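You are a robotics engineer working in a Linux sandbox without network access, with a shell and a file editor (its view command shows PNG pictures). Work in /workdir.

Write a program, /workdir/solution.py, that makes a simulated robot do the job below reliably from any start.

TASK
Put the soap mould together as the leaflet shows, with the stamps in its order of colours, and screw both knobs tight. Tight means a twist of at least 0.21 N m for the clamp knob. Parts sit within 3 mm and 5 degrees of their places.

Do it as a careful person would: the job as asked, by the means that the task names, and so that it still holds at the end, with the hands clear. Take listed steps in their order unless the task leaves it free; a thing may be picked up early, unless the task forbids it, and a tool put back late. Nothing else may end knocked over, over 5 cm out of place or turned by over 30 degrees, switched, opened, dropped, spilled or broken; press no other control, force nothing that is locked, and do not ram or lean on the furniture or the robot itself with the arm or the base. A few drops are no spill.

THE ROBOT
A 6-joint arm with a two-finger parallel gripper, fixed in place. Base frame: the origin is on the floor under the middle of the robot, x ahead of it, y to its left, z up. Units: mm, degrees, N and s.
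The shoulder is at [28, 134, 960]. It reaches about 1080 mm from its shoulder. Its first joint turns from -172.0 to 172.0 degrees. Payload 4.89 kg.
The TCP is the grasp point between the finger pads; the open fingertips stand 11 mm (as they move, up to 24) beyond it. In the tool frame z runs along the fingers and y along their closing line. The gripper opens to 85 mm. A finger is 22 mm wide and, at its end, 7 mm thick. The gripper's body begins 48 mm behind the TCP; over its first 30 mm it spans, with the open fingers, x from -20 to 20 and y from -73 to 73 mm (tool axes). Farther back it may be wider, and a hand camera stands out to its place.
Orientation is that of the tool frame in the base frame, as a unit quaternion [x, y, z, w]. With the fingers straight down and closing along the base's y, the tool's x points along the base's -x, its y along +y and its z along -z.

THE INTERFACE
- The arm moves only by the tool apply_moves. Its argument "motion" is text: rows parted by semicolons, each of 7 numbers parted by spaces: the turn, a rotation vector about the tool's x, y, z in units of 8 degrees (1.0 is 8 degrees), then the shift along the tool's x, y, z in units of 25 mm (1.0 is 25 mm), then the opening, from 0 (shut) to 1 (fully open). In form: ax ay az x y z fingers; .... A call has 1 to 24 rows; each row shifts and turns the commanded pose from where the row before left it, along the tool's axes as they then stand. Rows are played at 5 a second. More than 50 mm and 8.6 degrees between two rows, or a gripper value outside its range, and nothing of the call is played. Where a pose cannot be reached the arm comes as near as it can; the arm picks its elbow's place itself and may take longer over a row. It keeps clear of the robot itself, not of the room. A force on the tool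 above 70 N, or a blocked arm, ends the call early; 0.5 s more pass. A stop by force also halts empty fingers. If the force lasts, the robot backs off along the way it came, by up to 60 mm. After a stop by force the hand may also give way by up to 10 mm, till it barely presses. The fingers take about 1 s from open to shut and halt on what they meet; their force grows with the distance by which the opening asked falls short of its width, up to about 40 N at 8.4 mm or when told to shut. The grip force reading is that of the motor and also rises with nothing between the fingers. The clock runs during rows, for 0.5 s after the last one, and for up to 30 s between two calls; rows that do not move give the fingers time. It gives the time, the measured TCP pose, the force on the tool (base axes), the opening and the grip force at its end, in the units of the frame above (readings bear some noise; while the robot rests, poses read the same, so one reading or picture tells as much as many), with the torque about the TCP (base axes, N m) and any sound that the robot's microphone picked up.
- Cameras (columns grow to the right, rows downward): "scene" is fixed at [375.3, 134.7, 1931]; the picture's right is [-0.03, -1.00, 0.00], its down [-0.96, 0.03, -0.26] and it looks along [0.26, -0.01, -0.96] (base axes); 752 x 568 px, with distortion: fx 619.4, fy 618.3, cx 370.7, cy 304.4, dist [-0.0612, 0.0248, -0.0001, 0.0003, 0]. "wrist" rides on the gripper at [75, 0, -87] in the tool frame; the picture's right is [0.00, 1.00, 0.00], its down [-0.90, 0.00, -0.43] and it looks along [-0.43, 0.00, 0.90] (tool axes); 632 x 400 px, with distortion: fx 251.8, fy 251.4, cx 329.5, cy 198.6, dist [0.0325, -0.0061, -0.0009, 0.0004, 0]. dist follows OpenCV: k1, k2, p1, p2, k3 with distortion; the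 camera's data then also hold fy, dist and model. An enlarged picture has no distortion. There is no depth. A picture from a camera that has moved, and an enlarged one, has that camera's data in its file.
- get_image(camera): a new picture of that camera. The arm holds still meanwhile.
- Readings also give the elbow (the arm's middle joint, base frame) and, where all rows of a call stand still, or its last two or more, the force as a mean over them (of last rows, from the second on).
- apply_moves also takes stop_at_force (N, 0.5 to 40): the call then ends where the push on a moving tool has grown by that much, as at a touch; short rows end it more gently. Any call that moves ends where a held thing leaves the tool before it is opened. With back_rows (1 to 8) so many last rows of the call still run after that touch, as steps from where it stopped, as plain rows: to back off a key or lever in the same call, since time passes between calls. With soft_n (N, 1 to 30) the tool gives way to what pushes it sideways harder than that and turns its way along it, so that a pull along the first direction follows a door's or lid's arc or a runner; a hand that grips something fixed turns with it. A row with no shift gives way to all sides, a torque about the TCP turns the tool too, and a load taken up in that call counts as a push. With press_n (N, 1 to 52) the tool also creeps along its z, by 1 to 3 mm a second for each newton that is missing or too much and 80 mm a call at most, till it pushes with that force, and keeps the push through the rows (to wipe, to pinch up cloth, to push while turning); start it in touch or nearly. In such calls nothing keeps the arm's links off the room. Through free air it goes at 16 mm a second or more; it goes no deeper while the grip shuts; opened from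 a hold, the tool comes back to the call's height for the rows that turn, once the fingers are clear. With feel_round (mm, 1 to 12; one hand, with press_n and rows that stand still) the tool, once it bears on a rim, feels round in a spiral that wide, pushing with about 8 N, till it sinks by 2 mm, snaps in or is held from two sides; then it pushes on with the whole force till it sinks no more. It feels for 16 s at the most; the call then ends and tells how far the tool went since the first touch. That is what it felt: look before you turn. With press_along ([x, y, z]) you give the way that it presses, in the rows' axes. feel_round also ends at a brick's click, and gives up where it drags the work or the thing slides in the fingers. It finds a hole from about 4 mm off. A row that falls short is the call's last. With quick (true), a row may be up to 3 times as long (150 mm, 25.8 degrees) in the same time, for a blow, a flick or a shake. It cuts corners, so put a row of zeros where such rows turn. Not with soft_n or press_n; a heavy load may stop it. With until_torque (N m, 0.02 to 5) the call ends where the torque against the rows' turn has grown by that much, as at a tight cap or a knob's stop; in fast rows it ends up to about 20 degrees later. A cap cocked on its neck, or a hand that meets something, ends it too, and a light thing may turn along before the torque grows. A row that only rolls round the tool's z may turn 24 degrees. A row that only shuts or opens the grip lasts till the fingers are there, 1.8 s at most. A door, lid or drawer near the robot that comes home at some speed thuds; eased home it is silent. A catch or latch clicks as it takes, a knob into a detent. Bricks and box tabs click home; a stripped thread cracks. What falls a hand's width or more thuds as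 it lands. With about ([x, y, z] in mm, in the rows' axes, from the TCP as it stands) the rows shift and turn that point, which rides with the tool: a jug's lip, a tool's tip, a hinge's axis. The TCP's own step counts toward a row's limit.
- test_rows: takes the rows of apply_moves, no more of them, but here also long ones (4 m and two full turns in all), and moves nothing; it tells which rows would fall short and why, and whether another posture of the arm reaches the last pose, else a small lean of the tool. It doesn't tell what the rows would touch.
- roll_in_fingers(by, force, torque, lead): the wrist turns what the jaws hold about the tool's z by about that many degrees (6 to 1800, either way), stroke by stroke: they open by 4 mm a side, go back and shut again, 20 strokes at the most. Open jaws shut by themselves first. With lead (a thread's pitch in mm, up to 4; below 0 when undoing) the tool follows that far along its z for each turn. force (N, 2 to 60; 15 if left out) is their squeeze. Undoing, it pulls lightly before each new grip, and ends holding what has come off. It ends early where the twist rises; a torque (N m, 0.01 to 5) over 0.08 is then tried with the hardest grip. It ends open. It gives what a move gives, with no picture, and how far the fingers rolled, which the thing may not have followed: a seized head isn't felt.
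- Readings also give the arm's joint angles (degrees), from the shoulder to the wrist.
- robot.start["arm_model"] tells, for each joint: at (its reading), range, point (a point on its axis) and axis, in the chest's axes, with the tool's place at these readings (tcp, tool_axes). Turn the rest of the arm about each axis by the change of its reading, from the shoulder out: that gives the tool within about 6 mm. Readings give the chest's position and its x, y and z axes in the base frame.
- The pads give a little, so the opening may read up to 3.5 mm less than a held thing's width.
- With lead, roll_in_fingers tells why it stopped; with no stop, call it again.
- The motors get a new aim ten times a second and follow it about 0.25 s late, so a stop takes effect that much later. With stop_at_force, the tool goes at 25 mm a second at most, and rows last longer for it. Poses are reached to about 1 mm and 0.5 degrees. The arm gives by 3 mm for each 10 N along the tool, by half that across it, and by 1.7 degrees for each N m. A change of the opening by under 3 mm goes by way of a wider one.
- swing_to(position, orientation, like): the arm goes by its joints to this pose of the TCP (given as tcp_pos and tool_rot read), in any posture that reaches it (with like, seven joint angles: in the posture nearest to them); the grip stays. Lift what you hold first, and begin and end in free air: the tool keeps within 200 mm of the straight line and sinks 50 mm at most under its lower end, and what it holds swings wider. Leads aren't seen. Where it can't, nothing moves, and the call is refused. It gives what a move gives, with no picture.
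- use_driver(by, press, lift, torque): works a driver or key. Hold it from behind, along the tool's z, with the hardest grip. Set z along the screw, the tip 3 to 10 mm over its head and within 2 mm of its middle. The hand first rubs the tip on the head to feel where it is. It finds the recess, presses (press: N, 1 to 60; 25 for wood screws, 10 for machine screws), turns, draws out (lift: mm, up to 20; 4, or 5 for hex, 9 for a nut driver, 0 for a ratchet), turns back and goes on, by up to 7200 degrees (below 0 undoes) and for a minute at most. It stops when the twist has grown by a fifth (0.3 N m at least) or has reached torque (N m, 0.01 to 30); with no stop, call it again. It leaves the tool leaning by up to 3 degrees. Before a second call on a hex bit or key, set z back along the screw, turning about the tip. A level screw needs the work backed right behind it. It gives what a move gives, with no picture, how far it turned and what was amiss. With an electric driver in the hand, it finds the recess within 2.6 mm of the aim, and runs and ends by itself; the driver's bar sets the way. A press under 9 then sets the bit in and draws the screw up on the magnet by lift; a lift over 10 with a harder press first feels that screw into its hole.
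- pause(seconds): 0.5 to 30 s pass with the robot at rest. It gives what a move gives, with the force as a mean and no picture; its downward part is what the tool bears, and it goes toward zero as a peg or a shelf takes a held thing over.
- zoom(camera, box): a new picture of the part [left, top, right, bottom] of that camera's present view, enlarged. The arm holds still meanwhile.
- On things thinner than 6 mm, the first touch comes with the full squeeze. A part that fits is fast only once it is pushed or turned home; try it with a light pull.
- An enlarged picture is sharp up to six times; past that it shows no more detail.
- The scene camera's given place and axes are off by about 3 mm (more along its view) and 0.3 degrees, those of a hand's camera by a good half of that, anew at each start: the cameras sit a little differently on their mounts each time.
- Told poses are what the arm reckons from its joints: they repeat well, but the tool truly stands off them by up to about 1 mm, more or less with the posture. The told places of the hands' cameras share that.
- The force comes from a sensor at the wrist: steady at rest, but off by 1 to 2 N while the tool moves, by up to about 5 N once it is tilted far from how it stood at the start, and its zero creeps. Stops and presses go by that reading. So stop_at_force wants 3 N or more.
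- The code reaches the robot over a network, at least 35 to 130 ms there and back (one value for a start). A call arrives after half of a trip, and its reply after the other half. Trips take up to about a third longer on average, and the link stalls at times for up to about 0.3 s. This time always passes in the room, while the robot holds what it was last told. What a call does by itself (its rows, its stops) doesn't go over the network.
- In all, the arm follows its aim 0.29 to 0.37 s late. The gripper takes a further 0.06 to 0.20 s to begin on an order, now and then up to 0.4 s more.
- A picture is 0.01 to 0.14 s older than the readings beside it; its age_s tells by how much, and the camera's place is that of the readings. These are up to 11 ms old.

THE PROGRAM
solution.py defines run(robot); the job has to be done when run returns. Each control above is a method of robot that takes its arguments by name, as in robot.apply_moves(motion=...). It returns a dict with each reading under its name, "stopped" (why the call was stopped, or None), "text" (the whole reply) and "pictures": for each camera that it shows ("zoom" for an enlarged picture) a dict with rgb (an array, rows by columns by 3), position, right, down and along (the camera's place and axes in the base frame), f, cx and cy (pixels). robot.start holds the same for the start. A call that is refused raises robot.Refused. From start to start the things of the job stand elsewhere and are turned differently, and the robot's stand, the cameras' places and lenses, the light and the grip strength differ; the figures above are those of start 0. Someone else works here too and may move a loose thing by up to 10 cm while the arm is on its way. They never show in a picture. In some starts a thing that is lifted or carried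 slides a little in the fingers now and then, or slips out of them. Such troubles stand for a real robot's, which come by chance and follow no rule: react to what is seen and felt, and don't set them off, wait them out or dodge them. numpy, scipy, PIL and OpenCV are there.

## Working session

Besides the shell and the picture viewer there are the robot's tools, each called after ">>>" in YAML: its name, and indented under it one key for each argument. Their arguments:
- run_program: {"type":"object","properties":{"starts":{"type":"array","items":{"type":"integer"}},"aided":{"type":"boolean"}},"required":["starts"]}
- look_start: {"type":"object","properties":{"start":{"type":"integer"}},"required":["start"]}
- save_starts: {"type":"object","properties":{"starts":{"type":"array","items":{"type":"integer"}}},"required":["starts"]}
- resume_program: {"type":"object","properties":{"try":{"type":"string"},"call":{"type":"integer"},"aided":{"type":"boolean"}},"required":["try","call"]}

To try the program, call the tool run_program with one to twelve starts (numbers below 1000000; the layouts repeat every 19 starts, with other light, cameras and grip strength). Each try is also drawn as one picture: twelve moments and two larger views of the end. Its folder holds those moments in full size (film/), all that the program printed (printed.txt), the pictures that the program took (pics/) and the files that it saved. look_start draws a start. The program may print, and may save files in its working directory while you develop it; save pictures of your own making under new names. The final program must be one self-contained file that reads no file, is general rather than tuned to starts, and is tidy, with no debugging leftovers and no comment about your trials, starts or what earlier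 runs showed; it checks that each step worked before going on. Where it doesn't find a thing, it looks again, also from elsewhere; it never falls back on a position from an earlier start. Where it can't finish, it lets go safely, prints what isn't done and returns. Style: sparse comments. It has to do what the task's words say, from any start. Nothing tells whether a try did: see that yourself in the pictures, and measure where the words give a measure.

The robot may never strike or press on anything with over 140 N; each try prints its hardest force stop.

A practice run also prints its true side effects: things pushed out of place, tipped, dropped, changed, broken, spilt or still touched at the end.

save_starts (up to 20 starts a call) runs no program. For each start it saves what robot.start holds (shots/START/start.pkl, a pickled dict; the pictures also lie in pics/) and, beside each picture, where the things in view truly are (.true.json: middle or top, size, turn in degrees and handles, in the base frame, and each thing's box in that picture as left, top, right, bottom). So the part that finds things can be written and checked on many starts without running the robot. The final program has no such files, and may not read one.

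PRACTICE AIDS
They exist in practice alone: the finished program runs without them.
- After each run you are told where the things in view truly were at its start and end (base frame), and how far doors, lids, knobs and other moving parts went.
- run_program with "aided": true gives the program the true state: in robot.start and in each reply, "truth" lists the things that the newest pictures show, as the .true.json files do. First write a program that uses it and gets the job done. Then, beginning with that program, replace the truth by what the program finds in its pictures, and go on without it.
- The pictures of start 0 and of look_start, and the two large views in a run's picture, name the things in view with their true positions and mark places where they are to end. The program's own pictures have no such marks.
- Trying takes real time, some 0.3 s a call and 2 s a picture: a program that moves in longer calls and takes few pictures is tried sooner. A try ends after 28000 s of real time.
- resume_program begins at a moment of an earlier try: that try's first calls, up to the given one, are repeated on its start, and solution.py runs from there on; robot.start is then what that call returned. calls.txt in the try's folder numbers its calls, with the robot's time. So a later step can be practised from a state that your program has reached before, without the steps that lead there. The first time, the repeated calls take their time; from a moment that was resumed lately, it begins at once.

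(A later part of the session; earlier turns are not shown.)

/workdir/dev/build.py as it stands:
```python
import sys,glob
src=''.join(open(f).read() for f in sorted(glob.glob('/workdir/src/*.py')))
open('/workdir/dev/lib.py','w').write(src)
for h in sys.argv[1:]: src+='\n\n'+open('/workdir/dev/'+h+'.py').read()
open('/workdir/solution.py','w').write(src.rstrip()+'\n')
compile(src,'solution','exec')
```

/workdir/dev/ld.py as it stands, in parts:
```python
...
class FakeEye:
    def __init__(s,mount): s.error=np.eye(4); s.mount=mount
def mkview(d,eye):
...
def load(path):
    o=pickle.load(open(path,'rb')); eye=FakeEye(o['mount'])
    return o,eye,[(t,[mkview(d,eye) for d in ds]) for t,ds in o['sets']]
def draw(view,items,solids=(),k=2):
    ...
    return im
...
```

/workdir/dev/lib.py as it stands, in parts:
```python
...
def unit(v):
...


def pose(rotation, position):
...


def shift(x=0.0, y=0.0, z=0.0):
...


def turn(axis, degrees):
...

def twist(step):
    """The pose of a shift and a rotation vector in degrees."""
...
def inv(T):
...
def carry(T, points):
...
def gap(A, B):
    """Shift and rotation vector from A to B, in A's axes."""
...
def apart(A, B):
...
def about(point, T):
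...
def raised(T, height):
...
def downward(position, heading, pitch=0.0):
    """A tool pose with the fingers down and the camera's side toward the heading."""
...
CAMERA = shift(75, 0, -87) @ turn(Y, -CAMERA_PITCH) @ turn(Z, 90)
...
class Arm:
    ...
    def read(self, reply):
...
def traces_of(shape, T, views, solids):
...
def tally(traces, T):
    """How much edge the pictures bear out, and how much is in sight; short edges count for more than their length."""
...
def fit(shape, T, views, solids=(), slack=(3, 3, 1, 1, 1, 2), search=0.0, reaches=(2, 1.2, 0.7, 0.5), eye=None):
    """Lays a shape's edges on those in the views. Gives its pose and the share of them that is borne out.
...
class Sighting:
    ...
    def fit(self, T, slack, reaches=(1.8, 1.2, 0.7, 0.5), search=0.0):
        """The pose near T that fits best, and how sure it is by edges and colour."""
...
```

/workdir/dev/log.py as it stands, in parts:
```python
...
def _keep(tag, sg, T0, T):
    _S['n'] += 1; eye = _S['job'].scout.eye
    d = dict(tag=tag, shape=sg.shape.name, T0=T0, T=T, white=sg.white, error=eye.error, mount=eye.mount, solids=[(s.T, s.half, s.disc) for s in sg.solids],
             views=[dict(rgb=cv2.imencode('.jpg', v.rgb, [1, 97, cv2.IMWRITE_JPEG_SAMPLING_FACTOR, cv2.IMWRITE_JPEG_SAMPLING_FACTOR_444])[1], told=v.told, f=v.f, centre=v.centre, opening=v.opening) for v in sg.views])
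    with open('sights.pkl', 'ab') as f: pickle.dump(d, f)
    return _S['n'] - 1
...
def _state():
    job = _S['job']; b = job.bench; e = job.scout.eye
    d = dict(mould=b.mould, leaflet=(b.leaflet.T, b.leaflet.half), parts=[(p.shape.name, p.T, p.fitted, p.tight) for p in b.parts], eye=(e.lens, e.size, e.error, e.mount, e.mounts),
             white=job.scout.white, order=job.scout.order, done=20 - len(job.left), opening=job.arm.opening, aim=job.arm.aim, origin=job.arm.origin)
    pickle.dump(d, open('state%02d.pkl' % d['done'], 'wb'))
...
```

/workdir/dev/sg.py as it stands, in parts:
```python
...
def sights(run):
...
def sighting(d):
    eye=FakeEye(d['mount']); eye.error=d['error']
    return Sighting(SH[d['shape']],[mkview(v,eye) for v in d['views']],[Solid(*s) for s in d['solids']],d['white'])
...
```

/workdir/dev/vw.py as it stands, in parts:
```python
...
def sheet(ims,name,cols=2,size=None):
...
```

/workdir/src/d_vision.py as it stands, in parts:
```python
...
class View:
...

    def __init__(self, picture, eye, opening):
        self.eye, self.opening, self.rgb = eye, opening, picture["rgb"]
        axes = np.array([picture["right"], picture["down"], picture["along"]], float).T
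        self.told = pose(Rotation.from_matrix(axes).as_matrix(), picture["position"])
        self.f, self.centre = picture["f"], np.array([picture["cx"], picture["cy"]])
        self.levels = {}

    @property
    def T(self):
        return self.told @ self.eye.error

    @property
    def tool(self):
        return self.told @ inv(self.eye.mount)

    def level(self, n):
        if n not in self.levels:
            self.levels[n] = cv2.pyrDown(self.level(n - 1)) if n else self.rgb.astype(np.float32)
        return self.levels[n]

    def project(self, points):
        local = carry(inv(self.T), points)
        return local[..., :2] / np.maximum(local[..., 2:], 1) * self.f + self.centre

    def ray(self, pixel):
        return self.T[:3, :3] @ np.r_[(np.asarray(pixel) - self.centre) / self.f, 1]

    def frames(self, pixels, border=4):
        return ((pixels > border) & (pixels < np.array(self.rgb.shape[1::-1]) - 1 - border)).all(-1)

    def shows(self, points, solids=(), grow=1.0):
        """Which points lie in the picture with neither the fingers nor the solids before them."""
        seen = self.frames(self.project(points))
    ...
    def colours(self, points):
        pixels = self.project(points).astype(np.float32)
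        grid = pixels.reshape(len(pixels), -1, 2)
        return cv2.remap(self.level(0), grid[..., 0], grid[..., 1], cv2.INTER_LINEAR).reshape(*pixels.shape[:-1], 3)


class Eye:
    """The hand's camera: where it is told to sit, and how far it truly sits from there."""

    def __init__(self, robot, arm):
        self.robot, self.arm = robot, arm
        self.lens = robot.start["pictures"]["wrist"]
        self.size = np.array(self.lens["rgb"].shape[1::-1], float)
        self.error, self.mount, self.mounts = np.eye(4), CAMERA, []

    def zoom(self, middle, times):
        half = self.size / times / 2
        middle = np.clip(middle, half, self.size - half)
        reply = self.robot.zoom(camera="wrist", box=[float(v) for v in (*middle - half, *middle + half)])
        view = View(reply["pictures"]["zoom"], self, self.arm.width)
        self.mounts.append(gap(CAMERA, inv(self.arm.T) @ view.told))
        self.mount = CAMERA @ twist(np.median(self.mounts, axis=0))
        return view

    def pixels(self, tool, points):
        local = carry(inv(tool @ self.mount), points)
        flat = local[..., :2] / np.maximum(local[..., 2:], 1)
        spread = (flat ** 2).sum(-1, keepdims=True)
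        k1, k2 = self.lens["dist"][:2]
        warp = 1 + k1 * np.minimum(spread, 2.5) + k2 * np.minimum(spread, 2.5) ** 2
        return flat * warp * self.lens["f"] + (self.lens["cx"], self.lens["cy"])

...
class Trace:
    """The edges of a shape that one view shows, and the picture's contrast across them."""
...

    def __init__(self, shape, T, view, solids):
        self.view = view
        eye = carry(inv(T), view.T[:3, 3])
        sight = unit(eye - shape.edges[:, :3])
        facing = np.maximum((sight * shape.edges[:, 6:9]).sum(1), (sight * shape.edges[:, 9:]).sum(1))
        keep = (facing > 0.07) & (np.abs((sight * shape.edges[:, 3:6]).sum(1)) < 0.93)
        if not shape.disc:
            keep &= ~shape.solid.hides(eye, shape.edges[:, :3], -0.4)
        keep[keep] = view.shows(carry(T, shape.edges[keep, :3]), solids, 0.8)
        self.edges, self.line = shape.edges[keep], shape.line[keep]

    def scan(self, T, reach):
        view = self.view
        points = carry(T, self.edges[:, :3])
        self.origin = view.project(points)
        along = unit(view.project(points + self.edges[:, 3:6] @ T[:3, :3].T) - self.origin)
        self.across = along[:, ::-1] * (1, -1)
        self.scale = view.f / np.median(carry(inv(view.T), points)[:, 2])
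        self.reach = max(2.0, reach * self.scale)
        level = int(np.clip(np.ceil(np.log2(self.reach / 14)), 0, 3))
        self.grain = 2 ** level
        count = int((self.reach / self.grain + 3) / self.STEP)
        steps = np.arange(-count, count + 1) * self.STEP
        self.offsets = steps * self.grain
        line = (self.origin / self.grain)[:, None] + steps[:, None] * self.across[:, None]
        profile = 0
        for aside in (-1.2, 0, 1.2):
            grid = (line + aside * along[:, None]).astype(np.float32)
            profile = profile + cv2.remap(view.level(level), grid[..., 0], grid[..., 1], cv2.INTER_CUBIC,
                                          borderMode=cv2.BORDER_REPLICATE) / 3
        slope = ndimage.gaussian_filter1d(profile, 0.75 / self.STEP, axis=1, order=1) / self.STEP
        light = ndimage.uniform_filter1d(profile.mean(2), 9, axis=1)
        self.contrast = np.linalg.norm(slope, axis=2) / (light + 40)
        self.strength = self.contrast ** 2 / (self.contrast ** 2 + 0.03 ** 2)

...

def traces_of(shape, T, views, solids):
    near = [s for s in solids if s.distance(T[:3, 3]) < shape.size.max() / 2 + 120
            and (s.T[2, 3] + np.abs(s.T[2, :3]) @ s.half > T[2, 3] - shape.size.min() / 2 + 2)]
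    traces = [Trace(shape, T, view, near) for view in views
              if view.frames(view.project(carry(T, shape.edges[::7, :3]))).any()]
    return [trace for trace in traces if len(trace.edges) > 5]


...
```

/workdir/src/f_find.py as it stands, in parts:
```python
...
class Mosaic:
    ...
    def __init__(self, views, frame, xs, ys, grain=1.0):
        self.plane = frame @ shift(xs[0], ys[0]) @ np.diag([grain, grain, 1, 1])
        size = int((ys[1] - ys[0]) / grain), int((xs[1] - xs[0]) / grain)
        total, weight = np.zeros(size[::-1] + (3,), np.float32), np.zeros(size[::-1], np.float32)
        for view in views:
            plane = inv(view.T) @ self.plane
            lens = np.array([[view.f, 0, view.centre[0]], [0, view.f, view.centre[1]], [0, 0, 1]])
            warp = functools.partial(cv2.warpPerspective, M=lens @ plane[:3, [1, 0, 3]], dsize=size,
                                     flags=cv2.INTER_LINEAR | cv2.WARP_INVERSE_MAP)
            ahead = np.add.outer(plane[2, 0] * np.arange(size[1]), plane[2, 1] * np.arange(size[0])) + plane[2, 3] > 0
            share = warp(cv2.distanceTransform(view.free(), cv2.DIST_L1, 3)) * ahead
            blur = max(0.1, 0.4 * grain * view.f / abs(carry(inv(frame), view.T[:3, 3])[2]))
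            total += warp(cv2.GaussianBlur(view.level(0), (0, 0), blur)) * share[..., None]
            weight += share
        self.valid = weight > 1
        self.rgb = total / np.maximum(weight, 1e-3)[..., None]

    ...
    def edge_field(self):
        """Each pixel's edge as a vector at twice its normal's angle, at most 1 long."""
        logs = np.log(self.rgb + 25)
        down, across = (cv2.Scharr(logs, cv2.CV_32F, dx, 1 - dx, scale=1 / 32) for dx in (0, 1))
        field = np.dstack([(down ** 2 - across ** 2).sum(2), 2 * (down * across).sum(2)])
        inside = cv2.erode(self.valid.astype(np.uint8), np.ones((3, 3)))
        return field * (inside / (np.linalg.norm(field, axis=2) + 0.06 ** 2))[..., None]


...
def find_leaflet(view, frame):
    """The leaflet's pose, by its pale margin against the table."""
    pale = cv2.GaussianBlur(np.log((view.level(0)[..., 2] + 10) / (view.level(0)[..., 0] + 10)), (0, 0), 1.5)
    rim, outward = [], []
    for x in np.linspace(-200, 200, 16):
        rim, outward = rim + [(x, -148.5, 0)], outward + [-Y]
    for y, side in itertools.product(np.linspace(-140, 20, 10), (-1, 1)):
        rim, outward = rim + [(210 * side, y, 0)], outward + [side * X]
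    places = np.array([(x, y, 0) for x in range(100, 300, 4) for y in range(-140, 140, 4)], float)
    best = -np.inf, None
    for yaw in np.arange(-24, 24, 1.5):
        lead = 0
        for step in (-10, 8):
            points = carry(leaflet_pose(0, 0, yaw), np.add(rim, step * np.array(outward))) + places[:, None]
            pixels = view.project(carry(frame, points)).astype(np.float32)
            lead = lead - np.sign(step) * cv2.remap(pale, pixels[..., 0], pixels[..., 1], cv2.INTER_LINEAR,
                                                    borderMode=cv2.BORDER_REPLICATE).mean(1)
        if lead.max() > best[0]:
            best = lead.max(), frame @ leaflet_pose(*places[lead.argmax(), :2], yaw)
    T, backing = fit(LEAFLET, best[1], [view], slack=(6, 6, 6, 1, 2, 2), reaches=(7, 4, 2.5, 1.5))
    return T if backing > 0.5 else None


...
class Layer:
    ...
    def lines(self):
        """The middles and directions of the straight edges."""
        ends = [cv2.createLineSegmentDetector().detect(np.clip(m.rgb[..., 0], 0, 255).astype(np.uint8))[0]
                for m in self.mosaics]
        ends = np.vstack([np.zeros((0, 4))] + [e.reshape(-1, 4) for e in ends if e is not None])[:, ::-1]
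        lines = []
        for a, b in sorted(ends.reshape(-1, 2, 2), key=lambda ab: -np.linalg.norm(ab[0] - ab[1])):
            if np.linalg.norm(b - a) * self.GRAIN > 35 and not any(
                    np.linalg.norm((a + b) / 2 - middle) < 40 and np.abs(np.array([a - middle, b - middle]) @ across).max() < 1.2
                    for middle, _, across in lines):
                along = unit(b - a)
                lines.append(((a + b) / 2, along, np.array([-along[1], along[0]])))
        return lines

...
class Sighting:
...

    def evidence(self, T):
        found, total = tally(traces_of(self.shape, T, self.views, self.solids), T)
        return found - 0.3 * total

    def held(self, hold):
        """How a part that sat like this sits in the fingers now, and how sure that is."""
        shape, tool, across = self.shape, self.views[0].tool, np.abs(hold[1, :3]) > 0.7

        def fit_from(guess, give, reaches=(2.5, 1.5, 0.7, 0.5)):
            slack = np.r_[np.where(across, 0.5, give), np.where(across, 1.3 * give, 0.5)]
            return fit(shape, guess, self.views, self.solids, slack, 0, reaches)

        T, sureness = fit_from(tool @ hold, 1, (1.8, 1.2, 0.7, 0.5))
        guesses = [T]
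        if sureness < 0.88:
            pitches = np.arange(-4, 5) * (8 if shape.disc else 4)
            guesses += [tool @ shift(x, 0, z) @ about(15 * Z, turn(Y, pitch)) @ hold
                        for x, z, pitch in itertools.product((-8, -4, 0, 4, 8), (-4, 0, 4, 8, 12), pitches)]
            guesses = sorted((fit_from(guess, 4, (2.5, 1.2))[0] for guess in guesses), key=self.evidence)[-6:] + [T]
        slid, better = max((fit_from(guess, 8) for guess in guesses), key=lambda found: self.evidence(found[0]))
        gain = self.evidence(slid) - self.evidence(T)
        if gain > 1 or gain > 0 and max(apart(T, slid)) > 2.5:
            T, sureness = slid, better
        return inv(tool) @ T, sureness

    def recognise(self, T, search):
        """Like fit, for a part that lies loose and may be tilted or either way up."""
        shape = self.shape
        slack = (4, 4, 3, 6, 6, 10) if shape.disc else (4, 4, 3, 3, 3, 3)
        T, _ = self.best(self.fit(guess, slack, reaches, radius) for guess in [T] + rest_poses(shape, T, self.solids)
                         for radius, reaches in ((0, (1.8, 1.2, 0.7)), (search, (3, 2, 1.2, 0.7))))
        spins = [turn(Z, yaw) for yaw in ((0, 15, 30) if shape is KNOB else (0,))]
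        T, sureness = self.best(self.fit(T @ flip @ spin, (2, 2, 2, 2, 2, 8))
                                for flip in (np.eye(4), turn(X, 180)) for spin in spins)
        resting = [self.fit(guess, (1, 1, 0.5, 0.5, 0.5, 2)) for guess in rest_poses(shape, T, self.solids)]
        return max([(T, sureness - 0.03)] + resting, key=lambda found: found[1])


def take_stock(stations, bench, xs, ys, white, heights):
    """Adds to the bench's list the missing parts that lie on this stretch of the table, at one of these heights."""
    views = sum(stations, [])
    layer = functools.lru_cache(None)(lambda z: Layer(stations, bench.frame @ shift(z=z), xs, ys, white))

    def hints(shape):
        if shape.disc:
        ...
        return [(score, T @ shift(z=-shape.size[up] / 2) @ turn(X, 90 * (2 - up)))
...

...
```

```bash
cd /workdir; ./py - <<'E'
import re
def sub(f,a,b,n=1):
    s=open(f).read(); assert s.count(a)>=1,(f,a); open(f,'w').write(s.replace(a,b) if n==0 else s.replace(a,b,n))
f='src/d_vision.py'
sub(f,'''    @property
    def T(self):
        return self.told @ self.eye.error

    @property
    def tool(self):
        return self.told @ inv(self.eye.mount)

    def level(self, n):
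        if n not in self.levels:
            self.levels[n] = cv2.pyrDown(self.level(n - 1)) if n else self.rgb.astype(np.float32)
        return self.levels[n]
''','''    @property
    def mount(self):
        """Where the camera would be if it sat just as it should on the hand."""
        return pose(self.eye.bias[:3, :3].T @ self.told[:3, :3], self.told[:3, 3] - self.eye.bias[:3, 3])

    @property
    def T(self):
        return self.mount @ self.eye.error

    @property
    def tool(self):
        return self.mount @ inv(CAMERA)

    def level(self, n):
        if n not in self.levels:
            self.levels[n] = cv2.pyrDown(self.level(n - 1)) if n else self.rgb
        return self.levels[n]
''')
sub(f,'''        return cv2.remap(self.level(0), grid[..., 0], grid[..., 1], cv2.INTER_LINEAR).reshape(*pixels.shape[:-1], 3)
''','''        found = cv2.remap(self.rgb, grid[..., 0], grid[..., 1], cv2.INTER_LINEAR)
        return found.reshape(*pixels.shape[:-1], 3).astype(float)
''')
sub(f,'''    """The hand's camera: where it is told to sit, and how far it truly sits from there."""
''','''    """The hand's camera. bias is how its told pose differs from the tool's readings, in the base's axes;
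    error is how far it truly sits from its seat on the hand."""
''')
sub(f,"self.error, self.mount, self.mounts = np.eye(4), CAMERA, []","self.error, self.bias, self.biases = np.eye(4), np.eye(4), []")
sub(f,'''        self.mounts.append(gap(CAMERA, inv(self.arm.T) @ view.told))
        self.mount = CAMERA @ twist(np.median(self.mounts, axis=0))
''','''        mount = self.arm.T @ CAMERA
        self.biases.append(np.r_[(view.told - mount)[:3, 3], mount[:3, :3] @ gap(mount, view.told)[3:]])
        self.bias = twist(np.median(self.biases[:200], axis=0))
''')
sub(f,"local = carry(inv(tool @ self.mount), points)","local = carry(inv(tool @ CAMERA @ self.error), points)")
sub(f,"borderMode=cv2.BORDER_REPLICATE) / 3","borderMode=cv2.BORDER_REPLICATE) / np.float32(3)")
f='src/f_find.py'
sub(f,"cv2.GaussianBlur(view.level(0), (0, 0), blur)","cv2.GaussianBlur(view.rgb, (0, 0), blur)")
sub(f,"self.rgb = total / np.maximum(weight, 1e-3)[..., None]","self.rgb = np.rint(total / np.maximum(weight, 1e-3)[..., None]).astype(np.uint8)")
sub(f,"logs = np.log(self.rgb + 25)","logs = np.log(self.rgb + np.float32(25))")
sub(f,"    pale = cv2.GaussianBlur(np.log((view.level(0)[..., 2] + 10) / (view.level(0)[..., 0] + 10)), (0, 0), 1.5)\n","    logs = np.log(view.rgb + np.float32(10))\n    pale = cv2.GaussianBlur(logs[..., 2] - logs[..., 0], (0, 0), 1.5)\n")
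sub(f,"detect(np.clip(m.rgb[..., 0], 0, 255).astype(np.uint8))[0]\n                for m in self.mosaics]","detect(m.rgb[..., 0].copy())[0] for m in self.mosaics]")
sub(f,"layer = functools.lru_cache(None)(","layer = functools.lru_cache(6)(")
f='dev/log.py'
sub(f,"mount=eye.mount","bias=eye.bias")
sub(f,"e.mount, e.mounts","e.bias, e.biases",0)
f='dev/ld.py'
sub(f,"def __init__(s,mount): s.error=np.eye(4); s.mount=mount","def __init__(s,bias=None): s.error=np.eye(4); s.bias=np.eye(4) if bias is None else bias")
sub(f,"eye=FakeEye(o['mount'])","eye=FakeEye()")
f='dev/sg.py'
sub(f,"eye=FakeEye(d['mount']); eye.error=d['error']","""eye=FakeEye(d.get('bias')); eye.error=d['error']
    if 'mount' in d:
        R=downward((0,0,0),180)[:3,:3]@CAMERA[:3,:3]; g=gap(CAMERA,d['mount']); eye.bias=twist(np.r_[R@g[:3],R@g[3:]]); eye.error=twist(g)@d['error']""")
E
python dev/build.py log
/usr/bin/time -v ./py dev/t4.py 19 22 24 2>&1 | egrep "missing|Maximum res|Elapsed|Error|line"
```

```text
bash: line 202: /usr/bin/time: No such file or directory
```

```bash
cd /workdir; for s in 38 39 45 46 47 49; do echo == $s; grep -h "hold#" runs/021_start$s/log.txt | awk '{$1=$1};1' | cut -c1-90 | grep SLID; done
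```

```text
== 38
388 651.7 hold#61 [ 7.7 1.2 9.9 -0.8 0.3 -0.3] 0.93 w 10.0 SLID
392 665.1 hold#62 [ 2.5 0.2 3.6 0.4 -0.3 0.2] 0.94 w 10.0 SLID
537 888.4 hold#87 [-1. 0.9 3.5 0.6 5.7 0. ] 0.89 w 4.0 SLID
540 897.5 hold#88 [-0.9 0.1 5.6 -0.4 2.4 0.1] 0.81 w 4.0 SLID
== 39
419 672.7 hold#72 [-0.8 1. 2.5 0.2 5. -0.1] 0.90 w 4.2 SLID
422 680.8 hold#73 [-1.2 0.2 8. -0.4 4.7 0. ] 0.84 w 4.2 SLID
448 731.2 hold#78 [-6.6 0.1 4.8 -0.5 5.3 0.1] 0.81 w 4.2 SLID
459 761.0 hold#79 [-2.2 -0.1 -0.2 0.1 1.2 0. ] 0.84 w 4.2 SLID
== 45
73 62.1 hold#2 [ 1.7 -1.1 -1.4 0.2 4.6 -0. ] 0.89 w 33.8 SLID
304 444.1 hold#47 [-1.9 -1.1 -0.2 -0.4 0.1 0.1] 0.94 w 12.2 SLID
333 496.6 hold#52 [-1.9 -0.9 -0.6 -0.2 0.6 0.1] 0.93 w 9.9 SLID
421 642.8 hold#67 [ 0.3 -1. 0.1 -0.1 4.1 0. ] 0.90 w 4.2 SLID
424 651.1 hold#68 [-1.3 0. 8.4 0.2 5.5 -0.1] 0.80 w 4.2 SLID
459 743.9 hold#71 [-5.5 -0. 5.9 0.2 0.5 -0.1] 0.85 w 4.2 SLID
485 787.4 hold#75 [-1.4 0. 8.6 0.2 9.7 -0.1] 0.81 w 4.2 SLID
496 815.6 hold#76 [-3.1 0.2 6.7 -0.1 7.5 -0.1] 0.86 w 4.2 SLID
507 844.6 hold#77 [-2.7 -0.2 -1.7 0.4 -7.5 -0. ] 0.91 w 4.2 SLID
520 879.8 hold#78 [-0.1 0.2 11.4 -0.3 7.9 0. ] 0.85 w 4.2 SLID
559 953.8 hold#83 [-5.3 0.2 0.6 0.1 -5.3 -0.2] 0.90 w 4.2 SLID
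570 981.2 hold#84 [-5.9 -0. 6.4 0.5 4.4 -0.2] 0.82 w 4.2 SLID
583 1019.0 hold#85 [ 0.5 0.1 -3.6 -0.3 -2.4 0.1] 0.89 w 4.2 SLID
== 46
472 724.0 hold#79 [ 3.3 -1.1 -2. -0.2 0.4 0.1] 0.91 w 3.9 SLID
649 1075.8 hold#101 [ 0.2 0. -0.2 0. -2.2 0.1] 0.86 w 36.1 SLID
686 1143.3 hold#106 [-0.1 0.1 0.1 0. -1.8 0. ] 0.88 w 36.1 SLID
752 1273.0 hold#113 [-0.2 0. -0. -0. -2. -0.2] 0.87 w 36.1 SLID
== 47
273 418.9 hold#42 [ 2.1 1.2 -0.1 0.5 0. 0. ] 0.95 w 12.0 SLID
300 458.2 hold#47 [ 2.3 1.1 -0.2 0.5 0.3 0. ] 0.93 w 12.0 SLID
327 513.8 hold#52 [ 2.7 1. -0.4 0.4 0.2 0.1] 0.90 w 9.9 SLID
331 528.7 hold#53 [-1.1 0.1 6.6 -0. -1. 0. ] 0.89 w 9.9 SLID
356 573.3 hold#58 [-1.8 0.1 2.4 0. -1.2 0. ] 0.94 w 9.9 SLID
396 646.6 hold#64 [-0.5 -0.1 6.5 0.1 -3.9 0. ] 0.94 w 3.9 SLID
407 677.3 hold#65 [-3.5 -0.1 3.7 0.1 5.1 0.2] 0.87 w 3.9 SLID
420 712.7 hold#66 [11.1 -0. -6.2 0.1 17.4 0.2] 0.91 w 3.9 SLID
442 748.5 hold#69 [ 0.2 1.4 -6.6 -0.4 0.1 -0.2] 0.93 w 3.9 SLID
466 793.3 hold#73 [-0.7 1.1 3.1 0.7 1.4 0.3] 0.89 w 3.9 SLID
517 862.7 hold#82 [2.1 1.3 1. 0.1 0.2 0.2] 0.95 w 39.9 SLID
545 912.6 hold#86 [-0.7 1. 10.8 0.5 3. 0.1] 0.90 w 3.9 SLID
== 49
401 677.9 hold#64 [ 0.8 -0. -5.8 0. 9.9 -0. ] 0.97 w 4.0 SLID
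```

```bash
cd /workdir; cat > dev/mem.py <<'E'
import sys,runpy,resource
sys.argv=sys.argv[1:]
runpy.run_path(sys.argv[0],run_name='__main__')
print('maxrss MB',resource.getrusage(resource.RUSAGE_SELF).ru_maxrss//1024)
E
./py dev/mem.py dev/t4.py 19 22 24 2>&1 | cut -c1-250
cat > dev/tmp.py <<'E'
from sg import *
cases=[('021_start38',[61,62,87,88]),('021_start39',[72,73,78]),('021_start45',[67,68,75]),('021_start46',[79]),('021_start47',[53,58,64,73,86]),('021_start49',[64])]
for run,ns in cases:
    S=sights(run)
    for n in ns:
        d=S[n]; sg=sighting(d); T0=d['T0']; sh=sg.shape
        tr=traces_of(sh,T0,sg.views,sg.solids)
        tool=sg.views[0].tool
        out=[]
        for dz in range(-4,16,2):
            T,_=fit(sh,raised(T0,-dz),sg.views,sg.solids,(.7,.7,.7,.5,.5,.5),0,(1.5,1,.6))
            f,t=tally(tr,T); out.append('%.1f:%.1f'%(T0[2,3]-T[2,3],f))
        print(run[-2:],n,sh.name[:6],'x%.0f'%(inv(tool)@T0)[0,3],'tot %.1f'%t,' '.join(out))
E
./py dev/tmp.py
```

```text
19 54 s missing [] bias [-2.32  2.99 -0.53] [('short divider', [0.1, 0.6, -4.1], 0, 0)]
22 54 s missing [] bias [-1.06  0.46 -0.87] []
24 42 s missing [] bias [0.74 0.11 0.67] []
maxrss MB 258
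38 61 mould  x7 tot 20.3 -3.8:10.9 -2.6:10.2 0.0:9.4 2.2:12.4 4.1:12.0 7.2:13.9 8.0:14.4 9.5:14.6 12.8:16.5 13.2:17.2
38 62 mould  x16 tot 22.8 -2.8:16.7 -1.2:17.4 0.1:15.2 2.9:16.3 4.3:22.5 4.4:22.5 6.0:20.0 8.8:15.8 11.4:15.4 13.4:15.0
38 87 short  x-31 tot 17.0 -3.7:13.4 -1.7:14.4 0.1:14.4 1.9:14.8 3.7:14.9 5.6:16.3 8.6:12.9 9.8:13.2 10.8:13.5 13.9:7.5
38 88 short  x-32 tot 24.7 -4.0:21.1 -0.8:20.5 0.1:20.0 1.0:20.2 3.6:18.7 6.4:19.0 8.2:18.6 10.0:19.0 11.8:18.5 13.6:19.0
39 72 short  x-30 tot 17.0 -3.6:16.3 -1.9:15.8 -0.1:16.8 1.7:16.1 3.7:16.8 6.4:17.0 7.8:16.6 9.0:14.9 11.9:8.5 13.9:8.3
39 73 short  x-30 tot 24.6 -3.7:21.9 -1.9:22.1 0.0:22.4 1.0:21.8 3.6:18.9 6.3:19.2 8.1:20.4 10.0:19.6 11.8:19.3 13.9:17.1
39 78 short  x-30 tot 21.8 -3.6:20.1 -2.2:20.5 0.2:19.3 2.1:19.7 4.0:19.7 6.4:19.2 7.5:19.3 10.0:15.9 12.1:16.2 14.0:15.2
45 67 short  x-30 tot 16.8 -3.6:15.2 -1.8:15.9 -0.1:15.1 1.8:16.6 4.6:16.8 5.6:15.0 6.6:15.2 9.6:10.9 11.6:8.7 14.0:7.6
45 68 short  x-30 tot 24.3 -3.6:18.9 -1.5:19.5 0.0:19.2 1.0:18.9 3.6:17.6 6.1:18.6 8.0:17.8 9.8:18.7 11.6:18.4 14.0:16.5
45 75 short  x-29 tot 21.7 -3.7:17.9 -1.8:17.7 -0.1:18.1 1.8:19.0 4.5:18.9 5.5:18.8 6.6:18.8 10.0:15.0 12.0:12.4 14.0:13.3
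46 79 short  x30 tot 14.8 -3.8:13.2 -2.0:13.0 -0.2:14.8 0.9:14.8 3.8:13.5 5.9:13.4 7.9:12.5 9.9:12.7 12.0:6.8 14.0:6.9
47 53 mould  x30 tot 25.1 -4.0:16.6 -1.8:18.4 -0.6:18.7 2.7:22.9 4.3:22.7 5.9:23.1 7.4:24.2 9.7:21.2 12.4:20.6 14.1:20.4
47 58 mould  x27 tot 23.8 -3.1:20.6 -1.0:23.1 0.0:23.4 1.0:23.4 3.6:20.6 6.4:19.3 7.9:19.2 9.6:17.3 11.2:17.3 14.0:13.6
47 64 long d x26 tot 46.5 -3.3:36.2 -2.3:37.1 0.1:41.3 1.8:40.8 3.3:39.8 6.5:39.7 8.7:39.0 10.3:38.3 11.9:38.1 15.0:38.8
47 73 long d x-10 tot 41.5 -3.8:35.1 -1.8:35.8 -0.2:35.1 2.0:38.1 2.7:39.5 6.2:35.6 7.4:36.4 10.0:34.0 11.9:35.6 13.6:34.6
47 86 long d x-10 tot 40.1 -4.2:23.4 -2.1:27.2 0.8:26.1 2.1:26.2 3.5:28.0 6.5:26.0 7.7:27.9 10.9:20.4 12.3:18.7 13.0:26.8
49 64 long d x30 tot 41.4 -4.6:34.1 -1.8:33.9 -0.5:32.7 2.1:29.9 3.7:28.9 6.4:29.5 8.5:28.2 9.7:24.8 12.7:27.5 13.9:28.3
```

```bash
cd /workdir; cat > dev/tmp.py <<'E'
from sg import *
ims=[]
for run,n in (('021_start39',72),('021_start39',73),('021_start38',87),('021_start46',79)):
    d=sights(run)[n]; sg=sighting(d); print(len(sg.views),[v.f for v in sg.views])
    for v in sg.views: ims.append(draw(v,[(sg.shape,d['T0'])],sg.solids,1))
vw.sheet(ims,'s',3)
E
./py dev/tmp.py
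```

```text
2 [756.7, 769.4]
2 [797.8, 809.9]
2 [759.0, 771.8]
2 [693.0, 687.2]
```

View /workdir/v/s.png

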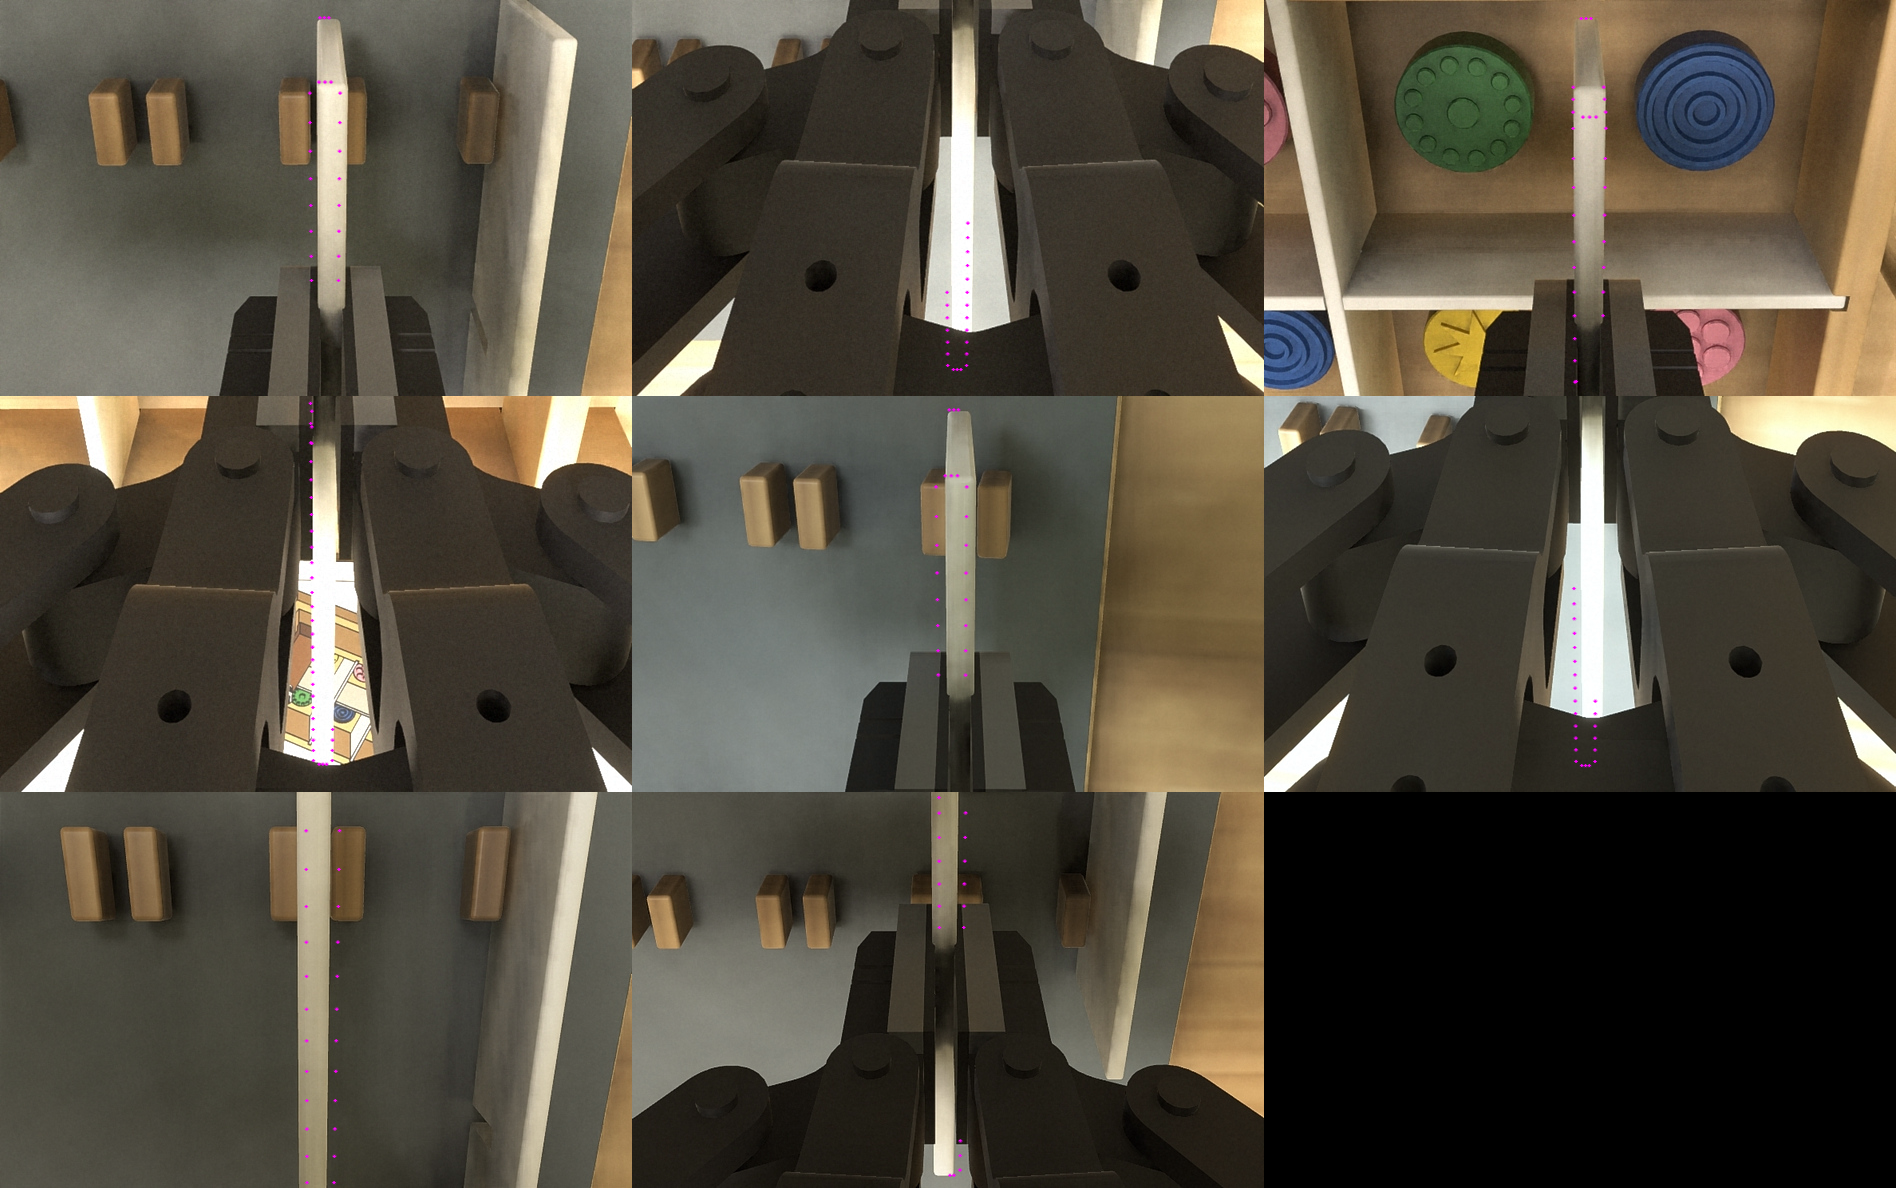

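```bash
cd /workdir; cat > dev/ed.py <<'E'
def sub(f,a,b,n=1):
    f='/workdir/'+f; s=open(f).read(); assert s.count(a)>=1,(f,a); open(f,'w').write(s.replace(a,b) if n==0 else s.replace(a,b,n))
def cut(f,a,b,new):
    "replace from the start of a up to (not including) b"
    f='/workdir/'+f; s=open(f).read(); i=s.index(a); j=s.index(b,i+1) if b else len(s); open(f,'w').write(s[:i]+new+s[j:])
E
./py - <<'E'
from ed import *
cut('src/f_find.py','    def evidence(self, T):','    def recognise','''    def held(self, hold):
        """How a part that sat like this sits in the fingers now, and how sure that is."""
        shape, tool, across = self.shape, self.views[0].tool, np.abs(hold[1, :3]) > 0.7

        def refit(guess, give, spin, reaches=(1.5, 1, 0.6, 0.5)):
            slack = np.r_[np.where(across, 0.5, give), np.where(across, spin, 0.5)]
            return fit(shape, guess, self.views, self.solids, slack, 0, reaches)

        T, sureness = refit(tool @ hold, 0.7, 1.5 if shape.disc else 0.4)
        marks = traces_of(shape, T, self.views, self.solids, lengthwise=shape.disc)

        def evidence(guess):
            return tally(marks, guess)[0]

        down = tool[:3, :3] @ unit(tool[2, :3] * (-1, 0, -1))
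        guesses = [shift(*drop * down) @ T for drop in np.arange(-6, 19, 1.5)]
        if shape.disc and sureness < 0.88:
            guesses += [refit(tool @ shift(x, 0, z) @ about(15 * Z, turn(Y, pitch)) @ hold, 4, 5, (2.5, 1.2))[0]
                        for x, z, pitch in itertools.product((-6, 0, 6), (-4, 0, 4, 8), range(-32, 33, 8))]
        slid, better = max((refit(guess, 1.5, 5 if shape.disc else 1) for guess in sorted(guesses, key=evidence)[-4:]),
                           key=lambda found: evidence(found[0]) - 0.02 * sum(apart(T, found[0])))
        if evidence(slid) > evidence(T) + 0.8:
            T, sureness = slid, better
        return inv(tool) @ T, sureness

''')
sub('src/d_vision.py','''    def __init__(self, shape, T, view, solids):
        self.view = view''','''    def __init__(self, shape, T, view, solids, lengthwise):
        self.view = view''')
sub('src/d_vision.py','''        if not shape.disc:
            keep &=''','''        if not lengthwise:
            keep &= np.abs(shape.edges[:, 3]) < 0.9
        if not shape.disc:
            keep &=''')
sub('src/d_vision.py','def traces_of(shape, T, views, solids):\n','def traces_of(shape, T, views, solids, lengthwise=True):\n')
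sub('src/d_vision.py','Trace(shape, T, view, near) for','Trace(shape, T, view, near, lengthwise) for')
sub('src/d_vision.py','if len(trace.edges) > 5]','if len(trace.edges) > (5 if lengthwise else 1)]')
E
python dev/build.py log
cat > dev/t10.py <<'E'
from sg import *
for run in sys.argv[1:]:
    S=sights(run)
    for n,d in enumerate(S):
        if d['tag']!='hold': continue
        sg=sighting(d); tool=sg.views[0].tool; h0=inv(tool)@d['T0']; h1=inv(tool)@d['T']; t=time.time()
        h,s=sg.held(h0)
        D=lambda h:np.r_[h[:3,3]-h0[:3,3],gap(np.eye(4),h@inv(h0))[3:]][[0,2,4]]
        if max(np.abs(D(h)).max(),np.abs(D(h1)).max())>1.5 or s<.75: print(run[-2:],n,sg.shape.name,'x%.0f'%h0[0,3],'old',D(h1),'new',D(h),'%.2f'%s,'%.1fs'%(time.time()-t))
E
./py dev/t10.py 021_start38 021_start39 021_start45 021_start46 021_start47 021_start49
```

```text
38 12 blue stamp x1 old [-1.18 -0.04 -0.12] new [-2.25  0.32 -0.39] 0.89 0.9s
38 22 blue stamp x1 old [-0.78  0.   -0.19] new [-1.8   0.3  -0.42] 0.89 0.9s
38 27 green stamp x0 old [-1.01  0.09 -0.32] new [-2.07  0.45 -0.6 ] 0.89 0.9s
38 42 mould side x1 old [-1.16  0.05 -0.02] new [-0.38 18.47 -0.14] 0.62 0.1s
38 47 mould side x1 old [-1.25 -0.09 -0.03] new [-2.55 -2.1  -1.09] 0.82 0.1s
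38 54 mould end x28 old [-1.18 -0.51  0.43] new [-0.57 -0.68 -0.17] 0.51 0.1s
38 61 mould end x7 old [7.68 9.94 0.32] new [8.57 9.34 0.38] 0.92 0.1s
38 62 mould end x16 old [ 2.46  3.61 -0.34] new [ 1.97  4.08 -0.29] 0.92 0.1s
38 87 short divider x-31 old [-0.96  3.49  5.66] new [-2.36  9.88  1.03] 0.86 0.1s
38 88 short divider x-32 old [-0.95  5.61  2.44] new [ 0.01  0.09 -0.02] 0.78 0.1s
39 52 mould end x27 old [-0.38 -0.21  0.19] new [-0.49 -0.21  0.06] 0.71 0.1s
39 72 short divider x-30 old [-0.78  2.45  4.98] new [-0.2  -0.06  0.1 ] 0.92 0.1s
39 73 short divider x-30 old [-1.19  7.98  4.67] new [ 0.02 -0.03 -0.08] 0.86 0.1s
39 78 short divider x-30 old [-6.63  4.83  5.31] new [ 0.02  0.21 -0.06] 0.84 0.1s
39 79 short divider x-36 old [-2.25 -0.19  1.18] new [ 0.1   0.02 -0.06] 0.84 0.1s
45 2 pink stamp x-1 old [ 1.75 -1.4   4.6 ] new [ 1.87 -1.67  4.41] 0.89 0.7s
45 42 mould side x1 old [-1.6  -0.28  0.28] new [ 0.68 -1.91 -1.06] 0.86 0.1s
45 47 mould side x2 old [-1.94 -0.22  0.15] new [ 0.61 -0.17 -0.18] 0.81 0.1s
45 48 mould side x-0 old [ 0.02 -0.06  0.  ] new [-1.56 -0.25  0.1 ] 0.94 0.1s
45 52 mould end x29 old [-1.9  -0.63  0.59] new [-0.29 -6.65  0.08] 0.66 0.1s
45 63 long divider x30 old [-0.01 -0.08 -0.01] new [-1.72 -0.06 -0.06] 0.96 0.1s
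45 67 short divider x-30 old [0.3  0.13 4.13] new [0.06 1.36 0.36] 0.93 0.1s
45 68 short divider x-30 old [-1.32  8.39  5.46] new [-0.06  0.03 -0.03] 0.76 0.1s
45 71 short divider x-31 old [-5.52  5.85  0.52] new [-0.04  0.08 -0.04] 0.79 0.1s
45 75 short divider x-29 old [-1.43  8.63  9.67] new [-1.17  5.42  0.56] 0.84 0.1s
45 76 short divider x-30 old [-3.14  6.71  7.54] new [-2.54 -4.64  0.03] 0.88 0.1s
45 77 short divider x-34 old [-2.7  -1.7  -7.52] new [-0.79 -0.17  0.08] 0.83 0.1s
45 78 short divider x-36 old [-0.14 11.44  7.94] new [ 0.27  0.13 -0.04] 0.81 0.1s
45 83 short divider x-24 old [-5.34  0.58 -5.25] new [-2.95 -5.86 -0.  ] 0.88 0.1s
45 84 short divider x-30 old [-5.86  6.36  4.43] new [ 0.05  0.07 -0.04] 0.76 0.1s
45 85 short divider x-34 old [ 0.54 -3.62 -2.39] new [-1.21 -0.29  0.12] 0.83 0.1s
45 118 short divider x-9 old [0.33 0.84 0.49] new [ 2.2  -1.19 -1.85] 0.77 0.1s
46 39 pink stamp x-2 old [ 0.99  0.13 -0.41] new [ 2.28 -0.09 -0.49] 0.89 1.0s
46 49 mould side x-1 old [ 0.97  0.23 -0.24] new [-0.23 18.12 -0.24] 0.54 0.1s
46 54 mould side x1 old [-1.15 -0.22  0.3 ] new [ 0.25 16.59  0.09] 0.51 0.1s
46 59 mould end x27 old [-0.49 -0.11 -0.28] new [-0.36 -0.46 -0.15] 0.41 0.1s
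46 64 mould end x-44 old [-1.01 -0.47  0.45] new [-1.93 -0.61  0.45] 0.92 0.1s
46 79 short divider x30 old [ 3.32 -1.99  0.35] new [ 0.02 -0.17  0.03] 0.92 0.1s
46 80 short divider x34 old [-0.95  0.86 -1.54] new [-0.26 -0.88 -0.37] 0.92 0.1s
46 91 short divider x29 old [0.25 0.11 0.58] new [-0.02 -0.15 -0.  ] 0.59 0.1s
46 101 clamp bar x2 old [ 0.15 -0.16 -2.21] new [-1.22  0.06 -0.14] 0.76 0.1s
46 106 clamp bar x0 old [-0.13  0.08 -1.8 ] new [-0.18  0.73 -0.24] 0.82 0.1s
46 107 clamp bar x0 old [ 0.13 -0.54 -1.64] new [ 0.07  0.48 -0.25] 0.87 0.1s
46 113 clamp bar x-0 old [-0.2  -0.02 -1.99] new [ 0.1   0.5  -0.15] 0.82 0.1s
46 114 clamp bar x-0 old [ 0.2  -0.3  -1.71] new [ 0.18 -0.32 -1.67] 0.90 0.1s
46 118 clamp bar x-1 old [ 1.03  0.09 -0.37] new [0.18 0.33 0.15] 0.47 0.1s
46 129 knob x-1 old [ 1.24 -0.3   0.36] new [ 2.39 -0.73  0.71] 0.94 1.2s
46 134 knob x-1 old [ 1.65 -0.09  0.27] new [ 2.94 -0.54  0.61] 0.94 1.9s
47 7 yellow stamp x-1 old [ 0.92  0.73 -0.48] new [ 1.81  1.02 -0.62] 0.84 0.9s
47 32 pink stamp x3 old [-0.6   0.49 -0.03] new [-1.7   2.11 -0.88] 0.89 0.9s
47 42 mould side x-3 old [ 2.11 -0.07  0.05] new [0.29 1.89 1.33] 0.83 0.1s
47 43 mould side x-0 old [ 0.09 -0.15  0.1 ] new [ 1.97  0.26 -0.27] 0.93 0.1s
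47 47 mould side x-2 old [ 2.27 -0.17  0.27] new [0.3  1.89 1.51] 0.88 0.1s
47 52 mould end x25 old [ 2.68 -0.36  0.2 ] new [ 0.4   0.23 -0.05] 0.51 0.1s
47 53 mould end x30 old [-1.11  6.64 -0.96] new [-0.34 -0.74 -0.42] 0.72 0.1s
47 58 mould end x27 old [-1.83  2.43 -1.23] new [-0.17 -0.01 -0.1 ] 0.93 0.1s
47 63 long divider x26 old [0.09 0.07 0.37] new [ 0.07  3.55 -0.63] 0.92 0.1s
47 64 long divider x26 old [-0.53  6.46 -3.86] new [ 2.3   7.89 -0.36] 0.91 0.1s
47 65 long divider x25 old [-3.48  3.65  5.09] new [ 1.26  2.96 -1.12] 0.89 0.1s
47 66 long divider x22 old [11.11 -6.21 17.35] new [-0.16 10.04 -0.02] 0.69 0.1s
47 69 long divider x-9 old [ 0.18 -6.56  0.05] new [ 2.74 -4.04  0.01] 0.90 0.1s
47 73 long divider x-10 old [-0.75  3.05  1.35] new [2.06 1.71 0.04] 0.92 0.1s
47 74 long divider x-11 old [ 0.91 -0.3  -0.77] new [ 3.07 -3.75  0.71] 0.90 0.1s
47 82 long divider x-11 old [2.08 1.01 0.17] new [ 3.96 -5.69 -0.27] 0.59 0.1s
47 86 long divider x-10 old [-0.71 10.78  3.  ] new [14.31  9.93  0.55] 0.70 0.1s
49 32 pink stamp x0 old [-0.47  0.99  1.18] new [-0.23  0.76  1.51] 0.89 0.1s
49 42 mould side x2 old [-1.62 -0.48  0.19] new [ 0.68 -2.12 -1.03] 0.88 0.1s
49 47 mould side x2 old [-1.72 -0.64  0.09] new [ 0.95 -0.39 -0.11] 0.80 0.1s
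49 63 long divider x30 old [-0.01 -0.09 -0.  ] new [-1.5  -0.07  0.55] 0.97 0.1s
49 64 long divider x30 old [ 0.83 -5.81  9.91] new [ 1.28  0.5  -1.05] 0.72 0.1s
```

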